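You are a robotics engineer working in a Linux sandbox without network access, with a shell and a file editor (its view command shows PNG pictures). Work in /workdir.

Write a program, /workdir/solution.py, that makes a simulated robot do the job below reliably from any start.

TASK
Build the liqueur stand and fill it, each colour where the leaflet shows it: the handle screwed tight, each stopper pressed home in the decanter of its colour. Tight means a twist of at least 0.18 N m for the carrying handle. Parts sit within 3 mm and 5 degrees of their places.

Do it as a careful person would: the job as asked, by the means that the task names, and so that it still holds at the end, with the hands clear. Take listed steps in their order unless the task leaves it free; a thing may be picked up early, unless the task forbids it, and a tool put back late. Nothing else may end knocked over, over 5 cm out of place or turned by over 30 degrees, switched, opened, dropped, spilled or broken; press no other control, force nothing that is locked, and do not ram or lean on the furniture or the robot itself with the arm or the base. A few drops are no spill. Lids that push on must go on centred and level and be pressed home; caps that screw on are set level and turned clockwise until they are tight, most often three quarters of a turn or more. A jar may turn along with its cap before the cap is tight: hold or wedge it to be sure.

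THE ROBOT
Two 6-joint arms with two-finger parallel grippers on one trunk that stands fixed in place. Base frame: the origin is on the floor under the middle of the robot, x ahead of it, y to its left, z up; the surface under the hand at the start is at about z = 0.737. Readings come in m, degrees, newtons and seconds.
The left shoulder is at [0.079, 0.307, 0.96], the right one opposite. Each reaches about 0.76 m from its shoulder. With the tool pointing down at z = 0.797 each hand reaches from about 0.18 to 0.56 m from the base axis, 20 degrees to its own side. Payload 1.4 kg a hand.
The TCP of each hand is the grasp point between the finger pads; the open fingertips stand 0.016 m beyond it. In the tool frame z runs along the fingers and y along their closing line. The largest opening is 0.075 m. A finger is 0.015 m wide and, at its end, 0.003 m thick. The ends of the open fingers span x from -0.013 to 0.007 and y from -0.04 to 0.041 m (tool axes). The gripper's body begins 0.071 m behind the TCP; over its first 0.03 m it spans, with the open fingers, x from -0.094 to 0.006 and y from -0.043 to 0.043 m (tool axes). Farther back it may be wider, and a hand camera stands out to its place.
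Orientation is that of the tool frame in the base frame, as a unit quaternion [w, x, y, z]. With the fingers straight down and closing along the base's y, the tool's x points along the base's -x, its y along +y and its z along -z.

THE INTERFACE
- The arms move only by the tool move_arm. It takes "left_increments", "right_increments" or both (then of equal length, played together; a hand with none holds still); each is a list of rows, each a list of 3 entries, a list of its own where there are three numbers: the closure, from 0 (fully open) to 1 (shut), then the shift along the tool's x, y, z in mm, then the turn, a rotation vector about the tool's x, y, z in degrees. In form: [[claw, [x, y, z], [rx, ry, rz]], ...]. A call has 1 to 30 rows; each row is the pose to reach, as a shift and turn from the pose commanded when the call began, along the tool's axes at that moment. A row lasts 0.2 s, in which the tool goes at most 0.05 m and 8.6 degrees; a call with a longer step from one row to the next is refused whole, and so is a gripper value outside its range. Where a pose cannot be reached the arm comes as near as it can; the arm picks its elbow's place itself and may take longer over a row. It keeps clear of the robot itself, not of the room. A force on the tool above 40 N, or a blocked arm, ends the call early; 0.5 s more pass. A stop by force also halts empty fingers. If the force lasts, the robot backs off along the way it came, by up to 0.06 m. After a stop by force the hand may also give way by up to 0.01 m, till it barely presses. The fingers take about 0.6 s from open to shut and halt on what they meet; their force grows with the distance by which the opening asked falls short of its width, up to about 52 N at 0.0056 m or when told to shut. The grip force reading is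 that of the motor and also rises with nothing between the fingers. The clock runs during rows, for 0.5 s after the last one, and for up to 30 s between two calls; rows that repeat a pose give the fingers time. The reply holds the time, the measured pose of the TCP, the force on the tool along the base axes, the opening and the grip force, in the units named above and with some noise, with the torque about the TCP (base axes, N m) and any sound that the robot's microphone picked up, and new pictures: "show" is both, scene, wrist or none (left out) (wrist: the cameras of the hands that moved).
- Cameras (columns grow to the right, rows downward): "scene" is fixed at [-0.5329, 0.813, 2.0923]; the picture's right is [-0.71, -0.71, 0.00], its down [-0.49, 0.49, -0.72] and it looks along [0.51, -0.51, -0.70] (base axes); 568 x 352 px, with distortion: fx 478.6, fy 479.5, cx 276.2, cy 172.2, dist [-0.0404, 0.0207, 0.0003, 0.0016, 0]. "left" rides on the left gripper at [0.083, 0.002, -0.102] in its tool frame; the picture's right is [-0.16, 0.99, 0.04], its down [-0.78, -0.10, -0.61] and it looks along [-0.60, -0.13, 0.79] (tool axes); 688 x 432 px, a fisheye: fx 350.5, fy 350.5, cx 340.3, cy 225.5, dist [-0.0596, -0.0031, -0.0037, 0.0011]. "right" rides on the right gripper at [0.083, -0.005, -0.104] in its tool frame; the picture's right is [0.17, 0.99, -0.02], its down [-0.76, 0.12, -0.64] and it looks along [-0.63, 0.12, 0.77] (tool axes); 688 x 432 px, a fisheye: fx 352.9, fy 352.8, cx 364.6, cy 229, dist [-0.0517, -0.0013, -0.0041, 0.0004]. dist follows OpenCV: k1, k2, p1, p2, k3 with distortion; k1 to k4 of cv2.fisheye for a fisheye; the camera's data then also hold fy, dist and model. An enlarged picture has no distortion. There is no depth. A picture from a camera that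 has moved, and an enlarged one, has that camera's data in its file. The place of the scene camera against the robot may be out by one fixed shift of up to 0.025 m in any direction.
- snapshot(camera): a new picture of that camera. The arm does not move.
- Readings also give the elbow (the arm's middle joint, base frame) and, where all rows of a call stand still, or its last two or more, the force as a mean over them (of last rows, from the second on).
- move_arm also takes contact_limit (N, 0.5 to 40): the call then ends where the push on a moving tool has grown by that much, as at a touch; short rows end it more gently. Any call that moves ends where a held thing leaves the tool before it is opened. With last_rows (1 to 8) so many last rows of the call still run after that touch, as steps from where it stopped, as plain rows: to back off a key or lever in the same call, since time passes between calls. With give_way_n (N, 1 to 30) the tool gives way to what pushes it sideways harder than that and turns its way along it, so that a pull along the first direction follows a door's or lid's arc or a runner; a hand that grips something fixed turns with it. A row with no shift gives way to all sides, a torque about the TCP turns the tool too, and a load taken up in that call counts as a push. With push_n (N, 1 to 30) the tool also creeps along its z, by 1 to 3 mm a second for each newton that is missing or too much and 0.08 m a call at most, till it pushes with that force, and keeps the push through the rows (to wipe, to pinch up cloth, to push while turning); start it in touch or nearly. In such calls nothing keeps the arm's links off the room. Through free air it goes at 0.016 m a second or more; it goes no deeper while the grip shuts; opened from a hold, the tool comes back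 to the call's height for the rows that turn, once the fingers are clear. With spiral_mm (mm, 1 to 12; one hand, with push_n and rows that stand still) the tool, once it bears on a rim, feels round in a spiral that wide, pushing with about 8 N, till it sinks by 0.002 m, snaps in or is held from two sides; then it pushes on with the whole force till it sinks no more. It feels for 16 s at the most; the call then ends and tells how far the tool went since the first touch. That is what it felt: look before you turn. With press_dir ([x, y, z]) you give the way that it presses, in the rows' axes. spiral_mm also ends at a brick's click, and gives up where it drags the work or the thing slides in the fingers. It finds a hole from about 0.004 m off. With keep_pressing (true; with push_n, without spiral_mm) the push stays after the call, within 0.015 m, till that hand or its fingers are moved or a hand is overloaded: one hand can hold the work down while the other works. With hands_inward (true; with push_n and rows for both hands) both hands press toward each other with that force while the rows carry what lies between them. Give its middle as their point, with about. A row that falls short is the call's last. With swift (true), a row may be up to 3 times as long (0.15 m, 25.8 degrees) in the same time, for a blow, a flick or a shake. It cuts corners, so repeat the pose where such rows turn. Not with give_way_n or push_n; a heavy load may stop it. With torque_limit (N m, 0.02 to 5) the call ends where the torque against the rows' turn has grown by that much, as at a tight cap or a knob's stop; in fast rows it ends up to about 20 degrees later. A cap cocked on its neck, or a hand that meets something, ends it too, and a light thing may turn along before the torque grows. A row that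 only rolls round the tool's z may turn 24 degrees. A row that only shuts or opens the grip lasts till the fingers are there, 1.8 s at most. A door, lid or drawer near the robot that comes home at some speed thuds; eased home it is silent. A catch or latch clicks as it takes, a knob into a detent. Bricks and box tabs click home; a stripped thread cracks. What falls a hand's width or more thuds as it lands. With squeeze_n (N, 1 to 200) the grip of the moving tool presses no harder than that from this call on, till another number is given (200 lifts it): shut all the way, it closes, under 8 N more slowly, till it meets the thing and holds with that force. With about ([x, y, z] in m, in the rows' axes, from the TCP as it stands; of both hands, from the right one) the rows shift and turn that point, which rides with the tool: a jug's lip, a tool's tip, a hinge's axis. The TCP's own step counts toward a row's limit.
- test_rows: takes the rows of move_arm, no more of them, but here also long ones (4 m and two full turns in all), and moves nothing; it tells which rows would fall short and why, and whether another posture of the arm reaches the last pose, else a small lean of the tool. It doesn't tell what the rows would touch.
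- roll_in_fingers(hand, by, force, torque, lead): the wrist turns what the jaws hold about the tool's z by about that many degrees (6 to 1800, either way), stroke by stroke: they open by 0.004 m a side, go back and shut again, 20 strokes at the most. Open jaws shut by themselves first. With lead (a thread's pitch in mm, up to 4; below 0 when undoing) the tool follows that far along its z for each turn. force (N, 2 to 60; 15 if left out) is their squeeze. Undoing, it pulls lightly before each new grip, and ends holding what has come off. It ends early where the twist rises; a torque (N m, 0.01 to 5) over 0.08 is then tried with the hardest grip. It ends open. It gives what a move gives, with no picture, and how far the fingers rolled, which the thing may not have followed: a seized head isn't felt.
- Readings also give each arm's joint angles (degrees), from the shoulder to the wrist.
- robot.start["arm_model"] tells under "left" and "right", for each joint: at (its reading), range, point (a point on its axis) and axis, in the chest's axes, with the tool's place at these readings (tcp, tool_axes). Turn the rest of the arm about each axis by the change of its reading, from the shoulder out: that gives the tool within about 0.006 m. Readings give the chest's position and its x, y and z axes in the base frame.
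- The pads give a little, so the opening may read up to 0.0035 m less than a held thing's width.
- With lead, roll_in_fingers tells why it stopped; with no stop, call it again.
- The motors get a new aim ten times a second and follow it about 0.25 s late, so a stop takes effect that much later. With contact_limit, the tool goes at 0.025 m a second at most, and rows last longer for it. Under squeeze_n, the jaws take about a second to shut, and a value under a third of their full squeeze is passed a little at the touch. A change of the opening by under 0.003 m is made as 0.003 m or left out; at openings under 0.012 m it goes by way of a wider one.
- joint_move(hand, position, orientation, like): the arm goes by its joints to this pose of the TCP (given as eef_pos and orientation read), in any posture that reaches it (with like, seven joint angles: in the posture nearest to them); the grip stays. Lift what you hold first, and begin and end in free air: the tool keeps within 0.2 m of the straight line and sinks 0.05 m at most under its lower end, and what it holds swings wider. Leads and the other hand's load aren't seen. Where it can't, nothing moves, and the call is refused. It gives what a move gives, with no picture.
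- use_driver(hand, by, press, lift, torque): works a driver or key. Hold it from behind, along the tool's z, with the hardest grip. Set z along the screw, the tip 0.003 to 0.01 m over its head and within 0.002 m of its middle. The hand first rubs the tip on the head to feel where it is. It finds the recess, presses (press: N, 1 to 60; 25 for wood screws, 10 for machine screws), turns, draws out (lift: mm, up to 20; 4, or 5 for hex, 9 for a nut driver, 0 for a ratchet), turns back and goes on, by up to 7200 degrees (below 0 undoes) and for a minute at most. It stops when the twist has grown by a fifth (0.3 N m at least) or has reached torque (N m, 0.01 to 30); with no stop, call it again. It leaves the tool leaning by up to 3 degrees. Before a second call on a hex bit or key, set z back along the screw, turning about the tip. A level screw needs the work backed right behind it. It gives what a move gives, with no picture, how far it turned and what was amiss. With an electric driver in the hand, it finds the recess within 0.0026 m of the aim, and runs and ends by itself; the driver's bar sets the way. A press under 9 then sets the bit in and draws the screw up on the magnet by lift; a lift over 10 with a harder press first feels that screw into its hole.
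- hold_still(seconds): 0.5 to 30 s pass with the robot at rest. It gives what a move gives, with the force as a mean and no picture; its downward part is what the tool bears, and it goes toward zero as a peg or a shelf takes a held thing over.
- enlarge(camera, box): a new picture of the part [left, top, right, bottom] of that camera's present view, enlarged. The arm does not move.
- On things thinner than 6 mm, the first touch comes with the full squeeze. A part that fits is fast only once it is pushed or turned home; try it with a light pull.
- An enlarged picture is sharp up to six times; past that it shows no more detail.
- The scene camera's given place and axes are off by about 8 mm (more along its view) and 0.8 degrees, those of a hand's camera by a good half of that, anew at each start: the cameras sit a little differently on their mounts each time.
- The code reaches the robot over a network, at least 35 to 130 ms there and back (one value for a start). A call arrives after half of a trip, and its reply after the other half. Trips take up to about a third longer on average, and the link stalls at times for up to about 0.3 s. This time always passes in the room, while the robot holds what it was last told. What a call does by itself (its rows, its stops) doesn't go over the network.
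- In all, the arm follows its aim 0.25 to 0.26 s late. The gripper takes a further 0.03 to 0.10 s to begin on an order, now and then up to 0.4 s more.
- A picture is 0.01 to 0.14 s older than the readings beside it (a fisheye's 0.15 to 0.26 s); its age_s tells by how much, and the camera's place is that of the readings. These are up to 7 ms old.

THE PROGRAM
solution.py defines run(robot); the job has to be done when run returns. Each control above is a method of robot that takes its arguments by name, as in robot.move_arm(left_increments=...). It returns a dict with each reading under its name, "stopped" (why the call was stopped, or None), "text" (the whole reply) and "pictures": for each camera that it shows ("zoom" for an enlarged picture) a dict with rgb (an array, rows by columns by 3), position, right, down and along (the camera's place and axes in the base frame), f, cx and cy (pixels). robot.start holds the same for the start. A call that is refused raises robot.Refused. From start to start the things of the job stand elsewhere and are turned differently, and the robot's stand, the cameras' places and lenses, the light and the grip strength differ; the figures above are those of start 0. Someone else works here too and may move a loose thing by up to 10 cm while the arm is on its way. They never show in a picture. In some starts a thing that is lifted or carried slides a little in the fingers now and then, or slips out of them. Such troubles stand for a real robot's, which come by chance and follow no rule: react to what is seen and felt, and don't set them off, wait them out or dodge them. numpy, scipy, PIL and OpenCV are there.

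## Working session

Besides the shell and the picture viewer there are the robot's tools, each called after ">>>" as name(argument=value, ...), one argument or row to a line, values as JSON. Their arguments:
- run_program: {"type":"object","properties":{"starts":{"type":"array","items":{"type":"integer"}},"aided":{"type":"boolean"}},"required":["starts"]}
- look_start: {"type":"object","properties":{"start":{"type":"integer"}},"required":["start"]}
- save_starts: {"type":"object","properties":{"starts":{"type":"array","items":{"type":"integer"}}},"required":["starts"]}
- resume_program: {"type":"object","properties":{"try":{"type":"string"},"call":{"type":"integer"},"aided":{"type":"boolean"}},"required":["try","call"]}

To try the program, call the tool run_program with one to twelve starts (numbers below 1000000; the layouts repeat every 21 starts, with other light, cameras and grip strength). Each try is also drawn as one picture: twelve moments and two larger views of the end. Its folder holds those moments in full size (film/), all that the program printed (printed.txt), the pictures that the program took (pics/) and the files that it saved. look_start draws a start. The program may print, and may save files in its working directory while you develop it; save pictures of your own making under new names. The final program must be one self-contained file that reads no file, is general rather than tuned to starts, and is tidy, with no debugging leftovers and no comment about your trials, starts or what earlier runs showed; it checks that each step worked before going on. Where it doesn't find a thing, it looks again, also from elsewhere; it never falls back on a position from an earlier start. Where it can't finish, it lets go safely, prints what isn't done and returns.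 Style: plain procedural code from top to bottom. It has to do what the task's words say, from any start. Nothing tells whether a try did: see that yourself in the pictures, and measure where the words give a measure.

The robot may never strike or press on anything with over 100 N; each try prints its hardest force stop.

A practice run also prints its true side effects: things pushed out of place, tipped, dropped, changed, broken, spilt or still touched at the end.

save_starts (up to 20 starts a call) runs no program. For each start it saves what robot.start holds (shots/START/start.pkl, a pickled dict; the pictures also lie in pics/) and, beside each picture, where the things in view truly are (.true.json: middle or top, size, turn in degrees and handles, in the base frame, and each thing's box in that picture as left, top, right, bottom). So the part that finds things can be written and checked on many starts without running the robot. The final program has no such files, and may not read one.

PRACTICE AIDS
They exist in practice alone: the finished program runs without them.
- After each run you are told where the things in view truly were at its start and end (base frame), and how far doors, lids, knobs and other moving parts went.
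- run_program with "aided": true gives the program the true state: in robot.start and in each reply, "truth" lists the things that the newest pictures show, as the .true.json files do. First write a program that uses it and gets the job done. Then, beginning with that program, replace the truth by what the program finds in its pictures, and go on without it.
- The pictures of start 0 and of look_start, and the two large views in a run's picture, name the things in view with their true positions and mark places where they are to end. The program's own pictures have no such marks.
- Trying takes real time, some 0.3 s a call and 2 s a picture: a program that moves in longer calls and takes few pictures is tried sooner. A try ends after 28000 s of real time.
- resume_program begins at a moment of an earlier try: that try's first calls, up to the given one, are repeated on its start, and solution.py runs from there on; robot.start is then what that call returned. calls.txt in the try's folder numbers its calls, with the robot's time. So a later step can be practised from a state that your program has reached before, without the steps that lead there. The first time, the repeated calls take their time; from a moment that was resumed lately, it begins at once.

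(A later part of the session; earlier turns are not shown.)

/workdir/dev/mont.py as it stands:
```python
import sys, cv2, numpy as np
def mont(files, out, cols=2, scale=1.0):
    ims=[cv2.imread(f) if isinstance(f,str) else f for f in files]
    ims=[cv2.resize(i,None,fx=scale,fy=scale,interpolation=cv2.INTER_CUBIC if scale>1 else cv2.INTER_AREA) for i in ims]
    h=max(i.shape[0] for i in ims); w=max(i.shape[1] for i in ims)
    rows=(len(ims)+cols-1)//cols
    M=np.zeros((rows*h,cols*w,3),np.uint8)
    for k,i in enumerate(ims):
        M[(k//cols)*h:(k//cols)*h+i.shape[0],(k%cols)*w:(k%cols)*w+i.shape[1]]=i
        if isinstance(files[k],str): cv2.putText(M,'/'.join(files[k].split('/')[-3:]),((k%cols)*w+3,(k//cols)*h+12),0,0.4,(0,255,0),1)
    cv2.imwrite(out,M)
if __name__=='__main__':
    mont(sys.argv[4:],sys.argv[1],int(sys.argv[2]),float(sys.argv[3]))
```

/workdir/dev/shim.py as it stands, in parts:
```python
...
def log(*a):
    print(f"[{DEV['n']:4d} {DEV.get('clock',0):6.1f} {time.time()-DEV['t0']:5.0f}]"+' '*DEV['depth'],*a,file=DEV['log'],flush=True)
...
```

View /workdir/v/a.png

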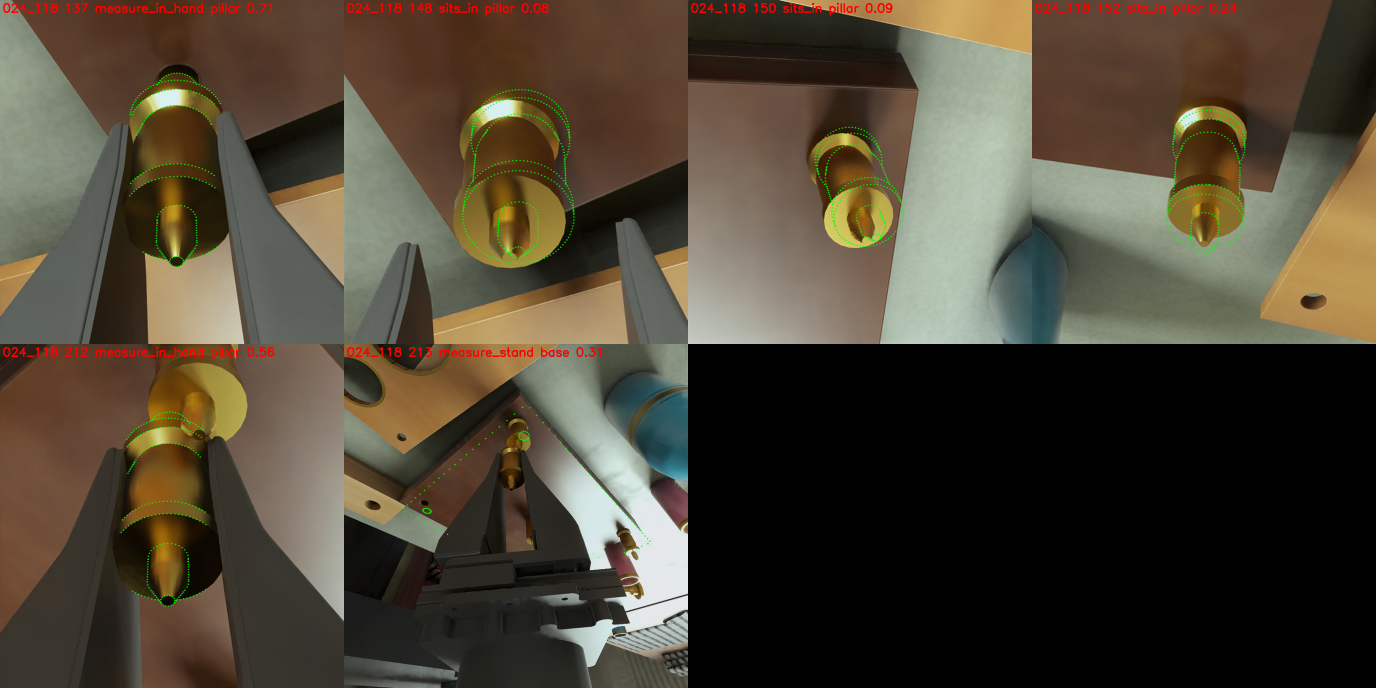

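```bash
cd /workdir; cat src/50_find.py src/55_survey.py
```

```text
# ---------------------------------------------------------------- finding things in a picture

# Hue and how far it may stray, in degrees, and the least saturation.
TINTS = {"pink": (348, 24, 0.17), "blue": (200, 30, 0.2), "brass": (46, 15, 0.38), "wood": (36, 20, 0.2)}
OPALINE = ("pink", "blue")
# What is looked for, large things first: how many there are, and their tints.
STOCK = {"leaflet": (1, ("wood",)), "plate": (1, ("wood",)), "rack": (1, ("wood",)), "decanter": (2, OPALINE),
         "glass": (6, OPALINE), "handle": (1, ("brass",)), "stopper": (2, OPALINE), "pillar": (4, ("brass",))}
GOOD_MATCH = 0.5


def sort_of(thing):
    return thing["kind"].split()[-1]


def has_tint(view, tint):
    """Which pixels have that tint once the colour of the light is taken out."""
    if "hues" not in view["cache"]:
        even = cv2.GaussianBlur(view["rgb"].astype(np.float32), (0, 0), 1.0) / np.float32(arms[view["hand"]]["white"])
        view["cache"]["hues"] = cv2.split(cv2.cvtColor(even, cv2.COLOR_RGB2HSV))
    (hue, saturation, value), (middle, stray, least) = view["cache"]["hues"], TINTS[tint]
    return ((np.abs(wrap(hue - middle, 360)) < stray) & (saturation > least) & (value > 22)).astype(np.uint8)


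def probes(kind):
    """Points of a thing that show its tint from any side."""
    if kind in PROFILE:
        return np.outer([0.45, 0.3, 0.7], UP) * height_of(kind)
    spots = np.array([(28, 36), (-28, -36), (-92, 40), (92, -40), (92, 40), (-92, -40)])
    if kind == "leaflet":
        return on_plan(spots)
    return sized([(x, y, SLAB[kind][2]) for x, y in spots * ((1, 1) if kind == "plate" else (1.4, 0.15))])


def silhouette(view, thing):
    X = inverse(view["T"]) @ thing["T"]
    points = to_world(X, outline(thing["kind"], inverse(X)[:3, 3], 4 * MM)[0])
    pixels = project(view, points[points[:, 2] > 0.03])
    mask = np.zeros(view["rgb"].shape[:2], np.uint8)
    return cv2.fillConvexPoly(mask, cv2.convexHull(pixels.astype(np.int32)), 1) if len(pixels) > 2 else mask


def tint_of(view, thing):
    """Which of its possible tints a thing shows most, and on what share of it."""
    inside = silhouette(view, thing)
    return max((np.sum(has_tint(view, tint) & inside) / (inside.sum() + 1), tint) for tint in STOCK[sort_of(thing)][1])[::-1]


def unexplained(view, tints):
    """The pixels of these tints that belong to no known thing."""
    left = 0
    for tint in tints:
        covered = np.zeros(view["rgb"].shape[:2], np.uint8)
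        for thing in world["things"]:
            if not thing.get("rough") and (tint not in OPALINE or thing.get("colour") == tint or thing["kind"] == "leaflet"):
                covered |= silhouette(view, dict(thing, kind="post") if thing["kind"] == "base" else thing)
        left = left | (has_tint(view, tint) & (1 - cv2.dilate(covered, np.ones((7, 7), np.uint8))))
    return cv2.dilate(cv2.erode(left, np.ones((2, 2), np.uint8)), np.ones((7, 7), np.uint8))


def ground(points):
    """The height of the table, or of the base or the plate, at these points."""
    heights = np.full(len(points), world["table"])
    for thing in world["things"]:
        if thing["kind"] in ("base", "plate") and "in hand" not in thing:
            a, b, c = sized(SLAB[thing["kind"]])
            inside = (np.abs(to_local(thing["T"], points)[:, :2]) < (a, b)).all(1)
            heights[inside] = np.maximum(heights[inside], thing["T"][2, 3] + c)
    return heights


def resting_poses(kind, lying, count):
    """Poses in which a thing rests on the plane z = 0, at so many turns about the vertical."""
    if lying:
        T = pose(UP * radius_of(kind), about(1, np.pi / 2))
    else:
        T = pose(UP * height_of("rest") * (kind == "plate"))
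    T = shifted(T, -to_world(T, probes(kind)[0]) * [1, 1, 0])
    return pose(axes=about(2, np.arange(count) * 2 * np.pi / count)) @ T


def templates(kind):
    """A thing's outline from every ten degrees off its axis, as 64 points in random order."""
    if kind not in world["templates"]:
        eyes = 0.4 * about(1, np.linspace(2, 178, 19) * DEG * (kind in PROFILE)) @ UP
        edges = [np.hstack(outline(kind, eye + probes(kind)[0], 2.5 * MM)) for eye in eyes]
        share = world["chance"].permutation(64) / 64
        world["templates"][kind] = np.float32([points[(share * len(points)).astype(int)] for points in edges])
    return world["templates"][kind]


def outline_support(view, kind, places, axes, count, shrink):
    """How well the first points of the outline lie on edges, for many poses in the camera's frame."""
    polar = np.zeros(len(places), int)
    if kind in PROFILE:
        sight, axis = unit(-places - axes @ probes(kind)[0]), axes[:, :, 2]
        polar = np.rint(np.arccos(np.clip((sight * axis).sum(1), -1, 1)) / (10 * DEG)).astype(int)
        across = unit(np.cross(axis, sight))
        axes = np.stack([np.cross(across, axis), across, axis], axis=2)
    edges, axes = templates(kind)[polar, :count], np.float32(np.swapaxes(axes, 1, 2))
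    points, along = edges[..., :3] @ axes + np.float32(places[:, None]), edges[..., 3:] @ axes
    pixels = project(view, points)
    return np.where(in_picture(view, pixels), edge_support(view, pixels, np.cross(points, along), shrink), 0.12).mean(1)


def likely_poses(view, kind, lying, mask, middle, radius):
    """The resting poses near a point at which a kind of thing has its tint and its edges, with their scores."""
    step = (3 if kind in PROFILE else 6) * MM
    cells = plane_grid(middle - radius, np.minimum(middle + radius, 1.2 if kind == "leaflet" else 0.92), step, 0).reshape(-1, 3)
    cells[:, 2] = ground(cells)
    cells = cells if kind in PROFILE else cells[cells[:, 2] == world["table"]]
    turns = resting_poses(kind, lying, 120 if kind not in PROFILE else int(height_of(kind) / 0.0017) if lying else 1)
    turns = turns[np.abs(yaw_of(turns) + np.pi / 2) < 0.7] if kind == "leaflet" else turns
    shrink = int(np.clip(0.6 * step * view["f"] / length(view["T"][:3, 3] - middle) + 0.5, 1, 8))
    flat = cv2.distanceTransform(np.uint8(edge_map(view, shrink).max(0) < 90), cv2.DIST_L2, 3)
    mask = mask & cv2.resize(np.uint8(flat < 14), mask.shape[::-1])

    def tinted(points):
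        pixels = project(view, points)
        inside = in_picture(view, pixels) & (points[..., 2] > 0.03)
        columns, rows = np.moveaxis((pixels * inside[..., None]).astype(int), -1, 0)
        return inside & (mask[rows, columns] > 0), inside

    cells, turns = to_local(view["T"], cells), pose(axes=view["T"][:3, :3].T) @ turns
    cells = cells[tinted(cells + to_world(turns[0], probes(kind)[0]))[0]][:8000]
    misses = np.zeros((len(cells), len(turns)), int)
    for probe in probes(kind)[1:]:
        good, inside = tinted(cells[:, None] + turns[:, :3, :3] @ probe + turns[:, :3, 3])
        misses += inside & ~good
    cell, which = np.nonzero(misses <= (kind not in PROFILE))
    for count, kept in ((6, 20000), (20, 2000), (64, 500)):
        score = outline_support(view, kind, cells[cell] + turns[which, :3, 3], turns[which, :3, :3], count, shrink)
        order = np.argsort(-score)[:kept]
        cell, which, score = cell[order], which[order], score[order]
    found = []
    while len(score) and score[0] > 0.26 and len(found) < (8 if kind in PROFILE else 2):
        found.append((score[0], {"kind": kind, "T": view["T"] @ shifted(turns[which[0]], cells[cell[0]])}))
        apart = length(cells[cell] - cells[cell[0]]) > 7 * step
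        cell, which, score = cell[apart], which[apart], score[apart]
    return found


def level_axes(thing):
    """Upright axes whose x runs along a lying thing."""
    return about(2, np.arctan2(thing["T"][1, 2], thing["T"][0, 2]))


def best_fit(view, thing, spread, doubt, axes, flip=False):
    """Fit a thing from several first guesses: turned about its axis if eight-sided, and end for end."""
    before, best = thing["T"], None
    rolls = pose(axes=about(2, DEG * np.array([0, 15, 30] if thing["kind"] in EIGHT_SIDED else [0])))
    if flip:
        rolls = np.vstack([rolls, pose(UP * height_of(thing["kind"]), about(0, np.pi)) @ rolls])
    sharp = view and view["f"] / length(view["T"][:3, 3] - middle_of(thing)) > 2500
    for T in before @ rolls if view else ():
        thing["T"] = T
        found = fit(view, thing, spread, doubt, (16, 9, 5, 3, 2, 2) if sharp else (7, 4, 2, 2), axes)
        if found and (best is None or found["match"] > best["match"]):
            best = found
    thing["T"] = before
    return best


def resting_fit(view, thing, doubt, flip=False):
    """Fit a thing that stands or lies; the more level the view, the more it may tell of the height."""
    twist = (0.3, 0.3, 15) if upright(thing) else (15, 0.4, 10)
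    level = 1 - abs(unit(view["T"][:3, 3] - middle_of(thing))[2]) if view else 0
    spread = twist + (doubt / MM, doubt / MM, 1 + 0.6 * doubt / MM * level ** 2)
    return best_fit(view, thing, spread, doubt, level_axes(thing), flip and not upright(thing))


def guesses(view, sort, middle, radius):
    """Things of one sort that a picture seems to show besides the known ones, the likeliest first."""
    mask = unexplained(view, STOCK[sort][1])
    ways = [(sort, False)] + [(sort, True)] * (sort in PROFILE) + [("tipped rack", False)] * (sort == "rack")
    found = [entry for kind, lying in ways for entry in likely_poses(view, kind, lying, mask, middle, radius)]
    return sorted(found, key=lambda entry: -entry[0])


# ---------------------------------------------------------------- keeping track of the table

def known(sort):
    return [thing for thing in world["things"] if sort_of(thing) == sort]


def is_known(thing):
    return any(thing is other for other in world["things"])


def loose_things():
    return [t for t in world["things"] if "colour" in t and not t.get("mounted") and "in hand" not in t]


def nearness(point, reach):
    return np.exp(-(length(world["cells"][..., :2] - point[:2]) / reach) ** 2)


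def forget(thing):
    """Drop a thing that isn't where it was thought to be, and mark its surroundings for a new search."""
    world["things"] = [other for other in world["things"] if other is not thing]
    world["unseen"] += 3 * nearness(middle_of(thing), 0.12) + 0.3 * nearness(middle_of(thing), 0.35)


def matches(found, least=GOOD_MATCH):
    return bool(found) and found["match"] > least


def visible(view, points, skip=None):
    local = to_local(view["T"], points)
    return in_picture(view, project(view, local)) & (local[:, 2] > 0.03) & unhidden(view, local, skip)


def share_shown(view, thing):
    eye = to_local(thing["T"], view["T"][:3, 3])
    return visible(view, to_world(thing["T"], outline(thing["kind"], eye, 4 * MM)[0]), thing).mean()


def measure(hand, thing, doubt, flip=False):
    """Look closely at a resting thing and correct its pose. Tells whether it was there."""
    found = resting_fit(look_at(hand, thing, doubt), thing, doubt, flip)
    if matches(found):
        thing["T"] = found["T"]
    return matches(found)


def discover(view, sort, middle, radius):
    """Check each guess at a new thing in an enlarged picture, and keep those that hold."""
    hopefuls = []
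    for _, guess in guesses(view, sort, middle, radius)[:10]:
        found = resting_fit(view, guess, 3 * MM, flip=True)
        if matches(found, 0.65 if sort in ("glass", "decanter") and not upright(guess) else GOOD_MATCH):
            hopefuls.append(dict(guess, T=found["T"], match=found["match"]))
    hopefuls = sorted((g for g in hopefuls if share_shown(view, g) > 0.55), key=lambda g: -g["match"])
    while hopefuls and (sort in PROFILE or not known(sort)):
        inside = silhouette(view, hopefuls[0])
        same = [(inside & area).sum() >= 0.4 * area.sum() for area in (silhouette(view, g) for g in hopefuls)]
        rivals, hopefuls = ([g for g, alike in zip(hopefuls, same) if alike == wanted] for wanted in (True, False))
        zoom = look_at(view["hand"], rivals[0])
        fits = [(resting_fit(zoom, g, 3 * MM, flip=True), g) for g in rivals[:3]]
        fits = [dict(g, T=found["T"], match=found["match"]) for found, g in fits
                if matches(found, GOOD_MATCH if sort in PROFILE else 0.6)]
        if fits:
            thing = max(fits, key=lambda g: g["match"])
            thing["colour"], share = tint_of(zoom, thing)
            if share > (0.12 if sort == "handle" else 0.25):
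                world["things"].append(thing)


def read_plan(hand, leaflet):
    """The colour that the leaflet's plan shows at each spot of the stand, or None."""
    spots = BACK_ROW + FRONT_ROW + MIDDLE_ROW
    view = look(hand, to_world(leaflet["T"], on_plan((0, 0))), 0.07)
    found = view and fit(view, leaflet, (0.3, 0.3, 3, 5, 5, 5), reaches=(20, 12, 7, 4, 2))
    if not matches(found, 0.3):
        return None
    rings = [ring_points(*spot, 0, 19 if spot in MIDDLE_ROW else 8, 3)[:, :2] for spot in spots]
    shares = np.array([[sample(has_tint(view, tint), project(view, to_world(found["X"], on_plan(ring)))).mean()
                        for tint in OPALINE] for ring in rings])
    blue = shares.argmax(1)
    if np.ptp(shares, axis=1).min() < 0.4 or blue[:6].sum() != 3 or blue[6:].sum() != 1:
        return None
    return {spot: OPALINE[i] for spot, i in zip(spots, blue)}


def discover_leaflet(view, middle, radius):
    """The leaflet counts as found once its plan is read. Its size is its own: the table gives its distance."""
    for _, leaflet in guesses(view, "leaflet", middle, radius):
        found = fit(view, leaflet, (0.3, 0.3, 10, 20, 20, 15), reaches=(24, 16, 10, 6, 3, 2, 2))
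        plan = matches(found) and not known("leaflet") and read_plan(view["hand"], dict(leaflet, T=found["T"]))
        if plan:
            sight = found["T"][:3, 3] - view["T"][:3, 3]
            T = shifted(found["T"], sight * (world["table"] - found["T"][2, 3]) / sight[2])
            world["things"].append(dict(leaflet, T=T, plan=plan))


def scan(hand, middle, radius):
    """Take a wide picture: forget the things that are gone from it and note the new ones."""
    view = look(hand, middle, radius)
    if not view:
        return
    for thing in loose_things():
        near = length(middle_of(thing) - view["T"][:3, 3]) < 0.6
        if near and share_shown(view, thing) > 0.8 and not matches(resting_fit(view, thing, 4 * MM)):
            if not measure(hand, thing, 12 * MM, flip=True):
                forget(thing)
    if not known("leaflet"):
        discover_leaflet(view, middle, radius + 0.15)
    for sort in STOCK:
        if sort in PROFILE or (sort in SLAB and not known(sort)):
            discover(view, sort, middle, radius + 0.1)
    if known("plate") and not known("rest"):
        world["things"].append({"kind": "rest", "T": pose([*known("plate")[0]["T"][:2, 3], world["table"]]), "rough": True})
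    cells = world["cells"].reshape(-1, 3)
    sight = view["T"][:3, 3] - cells
    seen = (visible(view, cells) & visible(view, cells + UP * 0.06) & (length(sight) < 0.65) & (unit(sight)[:, 2] > 0.45)
            & (np.abs(cells - middle).max(1) < radius + 0.09))
    world["unseen"] *= np.where(seen, 0.15, 1).reshape(world["unseen"].shape)
    note_bare_table(view)


def note_bare_table(view):
    """Count for each cell how often it has looked like bare table, less how often it has not."""
    cells = world["cells"].reshape(-1, 3)
    patch = cells[:, None] + plane_grid((-0.016, -0.016), (0.02, 0.02), 0.008, 0).reshape(-1, 3)
    colours = (sample(view["rgb"], project(view, to_local(view["T"], patch))) + 1.0) / arms[view["hand"]]["white"]
    light = colours.mean(2)
    plain = (np.ptp(colours.mean(1), axis=1) < 0.14 * light.mean(1)) & (light.min(1) > 0.55 * light.max(1))
    seen = visible(view, cells) & (unit(view["T"][:3, 3] - cells)[:, 2] > 0.4)
    world["bare"] += (seen * np.where(plain, 1, -1)).reshape(world["bare"].shape)


def missing():
    return [sort for sort, (number, _) in STOCK.items() if len(known(sort)) < number]


def hand_for(point):
    """The nearer hand; near the middle, either."""
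    y = point[1] + world["chance"].uniform(-0.06, 0.06)
    return min(SIDE, key=lambda hand: length(tool_pose(hand)[:3, 3] - point) * 0.3 - y * SIDE[hand])


def take_stock(needed):
    """Search the table until all things are known, or at least the needed sorts."""
    for attempt in range(30):
        promise = cv2.GaussianBlur(world["unseen"], (0, 0), 3, borderType=cv2.BORDER_CONSTANT)
        if not missing() or (promise.max() < 0.1 and not set(missing()) & set(needed)):
            break
        point = world["cells"][np.unravel_index(promise.argmax(), promise.shape)]
        hand = hand_for(point)
        arms[hand]["opening"] = WIDEST
        if go_and_see(hand, point, 0.15, 0.4, unit(UP + world["chance"].normal(size=3) * min(0.05 * attempt, 0.6))):
            scan(hand, point, 0.25)
        world["unseen"] *= 1 - 0.5 * nearness(point, 0.15)
    return not set(missing()) & set(needed)


def label_votes(view, base):
    """+1 if a picture shows that the label is on the base's -y side, -1 if on its +y side, else 0."""
    for side in (-1, 1):
        x, z = np.meshgrid(np.arange(-78, 79, 4), (7, 12, 17))
        points = to_world(base["T"], sized(np.stack([x, side * SLAB["base"][1] + 0 * x, z], axis=-1).reshape(-1, 3)))
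        shown = visible(view, points) & (side * unit(view["T"][:3, 3] - points) @ base["T"][:3, 1] > 0.25)
        light = sample(view["rgb"], project(view, to_local(view["T"], points)))[:, 1] + 5.0
        label, flanks = light[shown & (np.abs(x.ravel()) < 32)], light[shown & (np.abs(x.ravel()) > 40)]
        if min(len(label), len(flanks)) > 24:
            ratio = np.median(label) / np.median(flanks)
            return -side if ratio > 1.7 else side if 0.8 < ratio < 1.25 else 0
    return 0


def find_front(base):
    """Turn the base's frame so that its label is on the -y side."""
    votes = sum(label_votes(place_view(view), base) for view in world["views"])
    for side in (1, -1) * 3:
        if abs(votes) < 2:
            outward = side * base["T"][:3, 1]
            hand = hand_for(middle_of(base) + 0.3 * outward)
            view = go_and_see(hand, middle_of(base) + 0.08 * outward, 0.08, 0.3, outward + UP * 0.7) and look_at(hand, base)
            votes += label_votes(view, base) if view else 0
    base["T"] = base["T"] @ pose(axes=about(2, np.pi * (votes < 0)))
    return votes != 0
```

```bash
cd /workdir/runs; cat > ../dev/sum.sh <<'E'
#!/bin/sh
# sum.sh run_start [from-pattern]
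awk "/${2:-CHECKPOINT bearings}/{f=1} f" /workdir/runs/$(echo $1 | sed s/_/_start/)/log.txt | grep -E "PLAN|REPLY.*(force on|thud|left the|block)|TRAVEL|<.*False|Error|> forget|< make_room|< bring None" | sed -E 's/^\[ *([0-9]+) [^]]*\] */\1 /; s/ cpu.*//; s/  +/ /g; s/([0-9])\.[0-9]+/\1/3g' | cut -c1-130 | uniq
E
chmod +x ../dev/sum.sh; for s in 105 106 109; do echo == $s; ../dev/sum.sh 024_$s "< screw_in"; done; echo; ../dev/sum.sh 024_121 "> bring stopper"
```

```text
== 105
416 PLAN glass 0.77 right direct [ 392.55 -353 794] [-0. -0. -1.] to [ 402 -105 761]
445 PLAN glass 0.77 right direct [ 350.03 -303 794 ] [-0. -0. -1.] to [403 -48 761]
476 PLAN glass 1.1 right direct [ 601.17 -466 793] [ 0 -0 -0] to [404 10 761]
507 PLAN glass 0.87 right direct [312.17 -71 794] [-0. -0. -1.] to [ 513 -106 761]
537 PLAN glass 1.03 right direct [ 316.86 -378 794] [-0 -0 -0] to [515 -47 762]
573 > forget glasspink
573 < sits_in False
645 > forget stopperpink
655 < take_stock False
655 PLAN glass 1.71 right direct [ 601.91 -155 791] [ 0 0 -0 ] to [516 -43 762]
687 < lead_in False
781 < take_stock False
781 PLAN glass 1.67 left direct [392.48 137 791] [-0 -0 -0] to [513 -46 762]
784 > forget glasspink
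784 < pick False
865 < take_stock False
865 PLAN glass 1.57 right direct [388.91 130 794 ] [ 0 -0 -0] to [513 -46 762]
890 < lead_in False
938 > forget tipped rackwood
965 > forget tipped rackwood
992 < take_stock False
992 PLAN glass 1.34 right direct [ 379.5 -222 794] [-0 0 -0] to [517 -46 762]
1014 < lead_in False
1109 < take_stock False
1109 PLAN glass 1.24 right direct [ 381.34 -458 794] [-0 -0 -0] to [517 -47 762]
1132 < lead_in False
1225 < take_stock False
1225 PLAN glass 1.17 right direct [ 379.82 -221 794] [-0 0 -0] to [516 -40 762 ]
1249 < lead_in False
1266 PLAN glass inf None direct None to [517.82 -47.11 762]
1266 < make_room dict
1266 < bring None
== 106
475 PLAN glass 0.84 left direct [354.65 -65 800] [ 0 0 -0] to [497 75 765]
506 PLAN glass 1.48 right direct [ 607.87 -146 796] [ 0 0 -0 ] to [552 103. 766 ]
561 < lead_in False
569 PLAN glass 1.48 right direct [ 554.19 -277 795] [ 0 -0 -0 ] to [554 102 765]
597 PLAN glass 3.15 right RELAY table [ 736.14 -191 794] [ 0 0 -0] to [440. -70. 742]
620 PLAN glass 1.05 left direct [438. -66.66 799] [ 0 -0 -0] to [605 127 765]
652 PLAN glass 1.04 right direct [ 482.81 -109 799] [ 0 0 -0] to [545 -28 766]
705 < lead_in False
714 PLAN glass 1.04 right direct [344.66 1 799] [-0 0 -0] to [546 -24 765]
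764 < lead_in False
772 PLAN glass 1.15 right direct [378.56 76 797] [ 0 0 -0] to [547 -24 765]
806 < sits_in False
806 PLAN glass 1.52 right direct [ 557.34 -337 798] [ 0 -0 -0] to [546 -24 764]
833 < lead_in False
844 PLAN glass 1.25 right direct [ 580.8 -227 797] [ 0 0 -0] to [546 -27 764 ]
867 < lead_in False
878 PLAN glass 1.56 right direct [ 585.7 -216 797] [ 0 -0 -0] to [546 -24 764]
900 < lead_in False
903 REPLY {} right joints allow a turn about the tool's z of: [140.0, -90.0] / stops so far: 1, the hardest at 40 N / stopped in r
913 PLAN glass 1.7 right direct [345.3 109 801] [ 0 0 -0] to [547 -28 764]
940 < lead_in False
952 PLAN glass 1.77 right direct [436. 139.57 791] [ 0 0 -0] to [547 -24 764]
980 < lead_in False
992 PLAN glass 1.35 right direct [ 661.94 -170 799] [ 0 0 -0] to [548 -21 763]
996 > forget glasspink
1022 < lead_in False
1033 PLAN glass 1.81 right direct [ 584.38 -217 800] [ 0 -0 -0] to [548 -23 763]
1058 < lead_in False
1070 PLAN glass 1.51 right direct [436.41 131 794 ] [ 0 0 -0] to [548 -22 762]
1097 < lead_in False
1109 PLAN glass 1.8 right direct [431.69 132 793] [ 0 0 -0] to [547 -21 763]
1136 < lead_in False
1148 < bring None
== 109
487 PLAN glass 1.03 right direct [ 436.88 -186 800] [ 0 -0 -0] to [ 532 -105 767]
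519 PLAN glass 1.17 right direct [ 491.67 -380 799] [ 0 0 -0] to [534 -48 767]
570 PLAN glass 2.98 left direct [719.97 32 798] [ 0 -0 -0 ] to [537 7 767]
603 PLAN glass 1.29 right direct [ 495.34 -220 798 ] [ 0 -0 -0] to [ 641 -109 767]
644 PLAN glass inf None direct None to [644.02 -52.33 767]
644 < make_room dict
644 < bring None

723 PLAN stopper 1.51 right direct [ 427.62 -213 760] [ 0 -0 -0] to [ 552 -132 867 ]
780 PLAN stopper inf None direct None to [550.5 -19.8 867]
780 < make_room dict
780 < bring None
```

```bash
cd /workdir/runs; cat > ../dev/seg.sh <<'E'
#!/bin/sh
# seg.sh run_start from to
awk -v a=$2 -v b=$3 '{s=$0; sub(/^\[ */,"",s); n=s+0; if(n>=a&&n<=b) print}' /workdir/runs/$(echo $1 | sed s/_/_start/)/log.txt | sed -E 's/^\[ *([0-9]+) [^]]*\] */\1 /; s/ cpu.*//; s/([0-9]\.[0-9])[0-9]+( |\])/\1\2/g; s/  +/ /g; s/\[ /[/g; s/ \]/]/g; s/-?0\.0?( |\])/0\1/g; s/fit //; s/measure_//; s/ axis//' | cut -c1-150
E
chmod +x ../dev/seg.sh; sed -i 's#; s/-?0\\.0?( |\\\])/0\\1/g##' ../dev/seg.sh; ../dev/seg.sh 024_105 563 573; echo; ../dev/seg.sh 024_106 523 561;  ../dev/seg.sh 024_106 796 806; cd ../dev; python3 show.py a 4 0.5 '024_105:566<n<574' '024_106:n in (523,524,525,526,527,806)'
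```

```text
563 glide r [0.6 -0.0 -6.9] miss [0.4 0.3 0.4] [-0. 0.1 0.0] F [0.9 -0.1 0.2] [-0.0 -0.0 0.] w 28.1 
564 glide r [-0.4 -0.3 -7.4] miss [0.2 0.0 0.3] [-0. 0.1 0.0] F [0.9 -0.5 0.4] [0.0 0.0 0.] w 28.1 
565 glide r [-0.2 -0.0 -21.4] miss [-0.1 -0.2 1.5] [0.0 -0. 0.0] F [9.5 2.4 4.3] [-0.2 0.1 0.0] w 28.1 
565 < lead_in True
567 glide r [-0.1 -0.0 40.] miss [0.3 0.4 -1.2] [0.0 0.1 -0.2] F [9.4 3.3 0.5] [-0.0 0.0 0.0] w 43.2 
567 > sits_in right glasspink dict
568 sits_in glass 0.15/465 d [-0.0 0.5 1.4] [0.7 0.0 57.2] foot [515.4 -43.3 24.2]
568 sits_in glass 0.15/467 d [0.1 0.2 0.5] [0.1 0.1 57.3] foot [516.1 -43.4 23.7]
570 sits_in glass 0.19/379 d [0.4 -0.9 -0.3] [-0.7 -0.5 57.2] foot [516.9 -44.3 22.9]
570 sits_in glass 0.19/379 d [0.4 -0.9 -0.3] [-0.7 -0.5 57.2] foot [516.9 -44.3 22.9]
572 sits_in glass 0.18/349 d [-0.4 -0.0 -3.5] [2.3 1.7 57.2] foot [514.5 -44.5 19.7]
572 sits_in glass 0.18/349 d [-0.4 -0.0 -3.5] [2.3 1.7 57.2] foot [514.5 -44.5 19.7]
573 > forget glasspink
573 < forget None
573 < sits_in False
573 > take_stock (glass)

523 glide r [1.2 0.4 -17.5] miss [0.4 -0.3 -1.2] [0.0 0.0 0.1] F [-5.3 -5. 1.3] [0.0 -0.0 -0.0] w 29.3 
524 glide r [-0.4 0.3 1.2] miss [0.4 -0.4 -0.8] [0.0 0.0 0.1] F [-1.8 -0.6 -1.] [0.0 -0.0 0.0] w 29.3 
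525 glide r [-0.4 0.4 0.8] miss [0.5 -0.3 -0.4] [-0.0 0.0 0.1] F [-2. -1.6 -1.6] [0. -0.0 0.0] w 29.3 
526 in_hand glass 0.89/158 d [-0.2 0.1 0.4] [0.1 0.0 57.3] foot [552.3 103.5 60.5]
527 stand plate 0.52/182 d [1.4 -0.6 -0.0] [0.0 0.0 57.3] foot [577.1 50.4 50.4]
528 glide r [1.0 -0.5 -3.0] miss [-1.2 0.1 2.0] [-0.1 0.2 0.1] F [-0.8 -0.2 0.3] [0.0 0.0 0.] w 29.3 
529 glide r [1.2 -0.1 -2.0] miss [0.0 -0.7 -0.2] [-0.2 -0.1 -0.3] F [-2. -1.7 -0.1] [-0.0 0.0 0.0] w 29.3 
530 glide r [-0.0 0.7 0.2] miss [-0.0 0.3 -0.5] [-0.0 -0.1 -0.0] F [2.8 3.1 -1.3] [-0.0 0.0 0.] w 29.3 
531 glide r [0.0 -0.3 0.5] miss [-0.1 0.2 -0.9] [-0.0 -0.0 0.0] F [1.5 2. -0.8] [-0.0 -0.0 0.0] w 29.3 
532 glide r [0.1 -0.2 0.9] miss [0.1 -0.1 -0.8] [-0.0 -0.0 0.0] F [2.8 3. -1.5] [0.0 0.0 -0.0] w 29.3 
533 glide r [-0.1 0.1 -7.1] miss [0.6 -0.6 3.2] [-0.0 -0.3 -0.1] F [-2.4 -0.2 4.9] [-0.0 0.1 -0.0] w 29.3 
534 glide r [-0.6 0.6 -10.2] miss [1.7 -1.6 8.6] [-0.5 -0.7 -0.5] F [-7.9 -3.1 9.8] [-0.1 0.2 -0.0] w 29.3 
535 glide r [-1.7 1.6 9.3] miss [0.0 -0.6 -1.3] [-0.4 -0.2 -0.0] F [-1.6 -0.9 -2.] [-0.0 -0.0 -0.0] w 29.1 
536 in_hand glass 0.88/154 d [0.4 -0.0 0.2] [0.3 0.6 57.2] foot [553.9 101.9 59.4]
537 stand plate 0.59/180 d [2.7 -1.6 0.6] [0. 0.0 57.3] foot [579.9 48.7 51.0]
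538 glide r [1.5 -1.3 1.6] miss [-1.1 1.4 -0.2] [0.1 0. 0.2] F [3.2 4.1 -1.1] [-0.0 0.0 0.0] w 29.1 
539 glide r [1.1 -1.4 0.2] miss [-0.0 -0.0 -0.0] [0.2 0.0 0.0] F [2.2 2.5 -1.1] [-0.0 0. -0.0] w 29.1 
540 in_hand glass 0.86/160 d [-0.5 -0.4 -0.0] [0.0 -0.1 57.3] foot [555.1 100.8 61.0]
541 stand plate 0.55/200 d [-1.3 1.1 -0.1] [0.0 0.0 57.3] foot [578.6 49.9 50.8]
542 glide r [-1.0 1.5 -3.0] miss [2.3 -0.8 2.1] [0.2 0.0 -0.3] F [-4.5 -4.1 0.4] [0.0 -0.0 0.0] w 29.1 
543 glide r [-2.3 0.8 -2.1] miss [0.3 0.9 0.9] [0.1 0.0 -0.0] F [-2.2 -2.1 0.3] [-0.0 -0.0 0.0] w 29.1 
544 glide r [-0.3 -0.9 -0.9] miss [-0.4 -0.6 -0.9] [-0.1 0.1 -0.0] F [4.4 4.5 -1.3] [-0.0 0.0 -0.0] w 29.1 
545 glide r [0.4 0.6 0.9] miss [-0.0 0.2 -0.0] [-0.0 0.0 -0.0] F [-3.2 -2.2 -0.4] [-0.0 -0.0 0.0] w 29.1 
546 glide r [0.0 -0.2 -7.9] miss [-0.1 -0.7 2.0] [-0.3 -0.0 -0.2] F [-9.2 -8. 3.2] [0.0 0.0 0.0] w 29.1 
547 glide r [0.1 0.7 -9.0] miss [-0.1 -1.2 7.7] [-0.6 -0.7 -0.7] F [-6. -3.7 9.7] [-0.1 0.1 -0.0] w 29.1 
548 glide r [0.1 1.2 10.2] miss [-1.8 0.9 -2.1] [-0.4 -0.0 0.3] F [0. 1.4 -1.9] [-0.0 -0.0 -0.0] w 29.1 
549 in_hand glass 0.86/162 d [0.1 0.3 0.1] [0.0 0.5 57.2] foot [552.5 103.0 59.0]
550 stand plate 0.57/194 d [0.1 0.5 0.1] [0.0 -0.0 57.3] foot [578.7 50.5 51.0]
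551 glide r [1.7 -0.7 2.0] miss [-0.4 0.1 0.0] [-0.1 0.2 0.3] F [0.8 2. -1.7] [-0.0 -0.0 -0.0] w 29.1 
552 in_hand glass 0.91/161 d [0.0 -0.0 -0.3] [0.1 -0. 57.3] foot [553.8 102.8 60.8]
553 stand plate 0.57/191 d [0.1 -0.1 -0.0] [0.0 0.0 57.3] foot [578.8 50.4 50.9]
554 glide r [0.5 -0.0 -2.7] miss [-0.7 -0.2 0.8] [0.4 -0.1 0.1] F [1.6 2.7 -0.9] [-0.0 0.0 0.0] w 29.1 
555 glide r [0.7 0.2 -0.8] miss [1.2 0.0 2.5] [0.1 -0.0 -0.3] F [-3.7 -3.9 0.2] [0.0 0.0 0.0] w 29.1 
556 glide r [-1.2 -0.0 -2.5] miss [-0.0 -0.7 -2.3] [0. 0. -0.0] F [3.1 3.1 -1.2] [-0.0 -0.0 -0.0] w 29.1 
557 glide r [0.0 0.7 2.3] miss [0.3 0.2 -0.7] [0.1 -0.0 0.0] F [-0.7 -1.6 -1.4] [0.0 -0.0 0.] w 29.1 
558 glide r [-0.3 -0.2 0.7] miss [0.4 0.2 -0.6] [0.1 -0.0 0.0] F [0. -0.3 -2.] [0. 0.0 0.] w 29.1 
559 glide r [-0.4 -0.2 -7.3] miss [0.4 -0.2 3.2] [0.1 -0.1 -0.0] F [-2.3 -1.9 2.6] [0. 0.1 0.] w 29.1 
560 glide r [-0.4 0.2 -10.2] miss [0.7 -0.6 8.3] [-0.4 -0.9 -0.6] F [-6.2 -1.8 9.2] [-0.1 0.1 -0.0] w 29.1 
561 glide r [-0.7 0.6 9.6] miss [-0.7 1.0 -1.1] [-0.5 0.0 0.1] F [-0.1 1.1 -2.7] [-0.0 -0.0 0.0] w 29.1 
561 < lead_in False
561 > set_aside right
561 > lead_in right dict
796 glide r [0.4 -1.0 -3.0] miss [-0.7 0.8 0.0] [-0.0 0.2 0.0] F [0.6 0.4 0.3] [-0.0 0.0 0.0] w 29.8 
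797 glide r [0.7 -0.8 -0.0] miss [-0.2 1.3 -0.7] [0.3 -0.1 -0.3] F [0.1 0.3 1.5] [-0.0 0. 0.0] w 29.8 
798 glide r [0.2 -1.3 0.7] miss [-0.3 0.5 -0.4] [0.1 -0.2 -0.0] F [-9. -2.4 -0.3] [-0.0 -0.1 0.0] w 29.8 
799 glide r [0.3 -0.5 0.4] miss [-0.3 0.5 0.0] [0.1 -0.2 -0.0] F [-3.3 -1.3 -0.5] [-0.0 -0.0 -0.0] w 29.8 
800 glide r [0.3 -0.5 -0.0] miss [0.0 -0.8 0.2] [-0.1 0.1 -0.0] F [0.9 1.2 -0.1] [-0.0 0.0 -0.0] w 29.8 
801 glide r [-0.0 0.8 -8.2] miss [0.3 -1.4 3.1] [-0.1 0.1 -0.0] F [-1.4 -0.7 2.9] [0. 0.0 0.] w 29.8 
802 glide r [-0.3 1.4 -10.1] miss [0.1 -1.5 0.6] [-0.2 0.1 -0.0] F [0.7 0.7 0.5] [-0.0 0.0 -0.0] w 29.8 
803 glide r [-0.1 1.5 -22.8] miss [0.3 -1.6 2.7] [-0.2 0.1 -0.] F [-4. -1.4 4.5] [-0.0 -0.0 -0.0] w 29.8 
803 < lead_in True
805 glide r [-0.0 0.0 40.] miss [0.6 -0.5 -1.3] [0.0 -0.0 -0.1] F [-0.8 0.2 -2.5] [-0.0 -0.0 -0.0] w 43.8 
805 > sits_in right glasspink dict
806 sits_in glass 0.59/362 d [0.5 -0.9 0.5] [1.2 1.6 57.2] foot [546.8 -27.9 23.0]
806 sits_in glass 0.21/355 d [0.7 -0.2 0.5] [-0.8 0.3 57.2] foot [547.7 -24.7 22.3]
806 < sits_in False
806 > take_stock (glass)
806 < take_stock True
806 PLAN glass 1.5 right direct [557.3 -337.3 798.8] [0.3 -0.3 -0.8] to [546.5 -24.3 764.7]
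806 CHECKPOINT move glass 806
806 MOVE glass 1.5 right plate [557.3 -337.3 798.8] [0.3 -0.3 -0.8] [0.6 0.7 0.] grip [-4. 0. 56.4] 44
806 > pick dict
6
```

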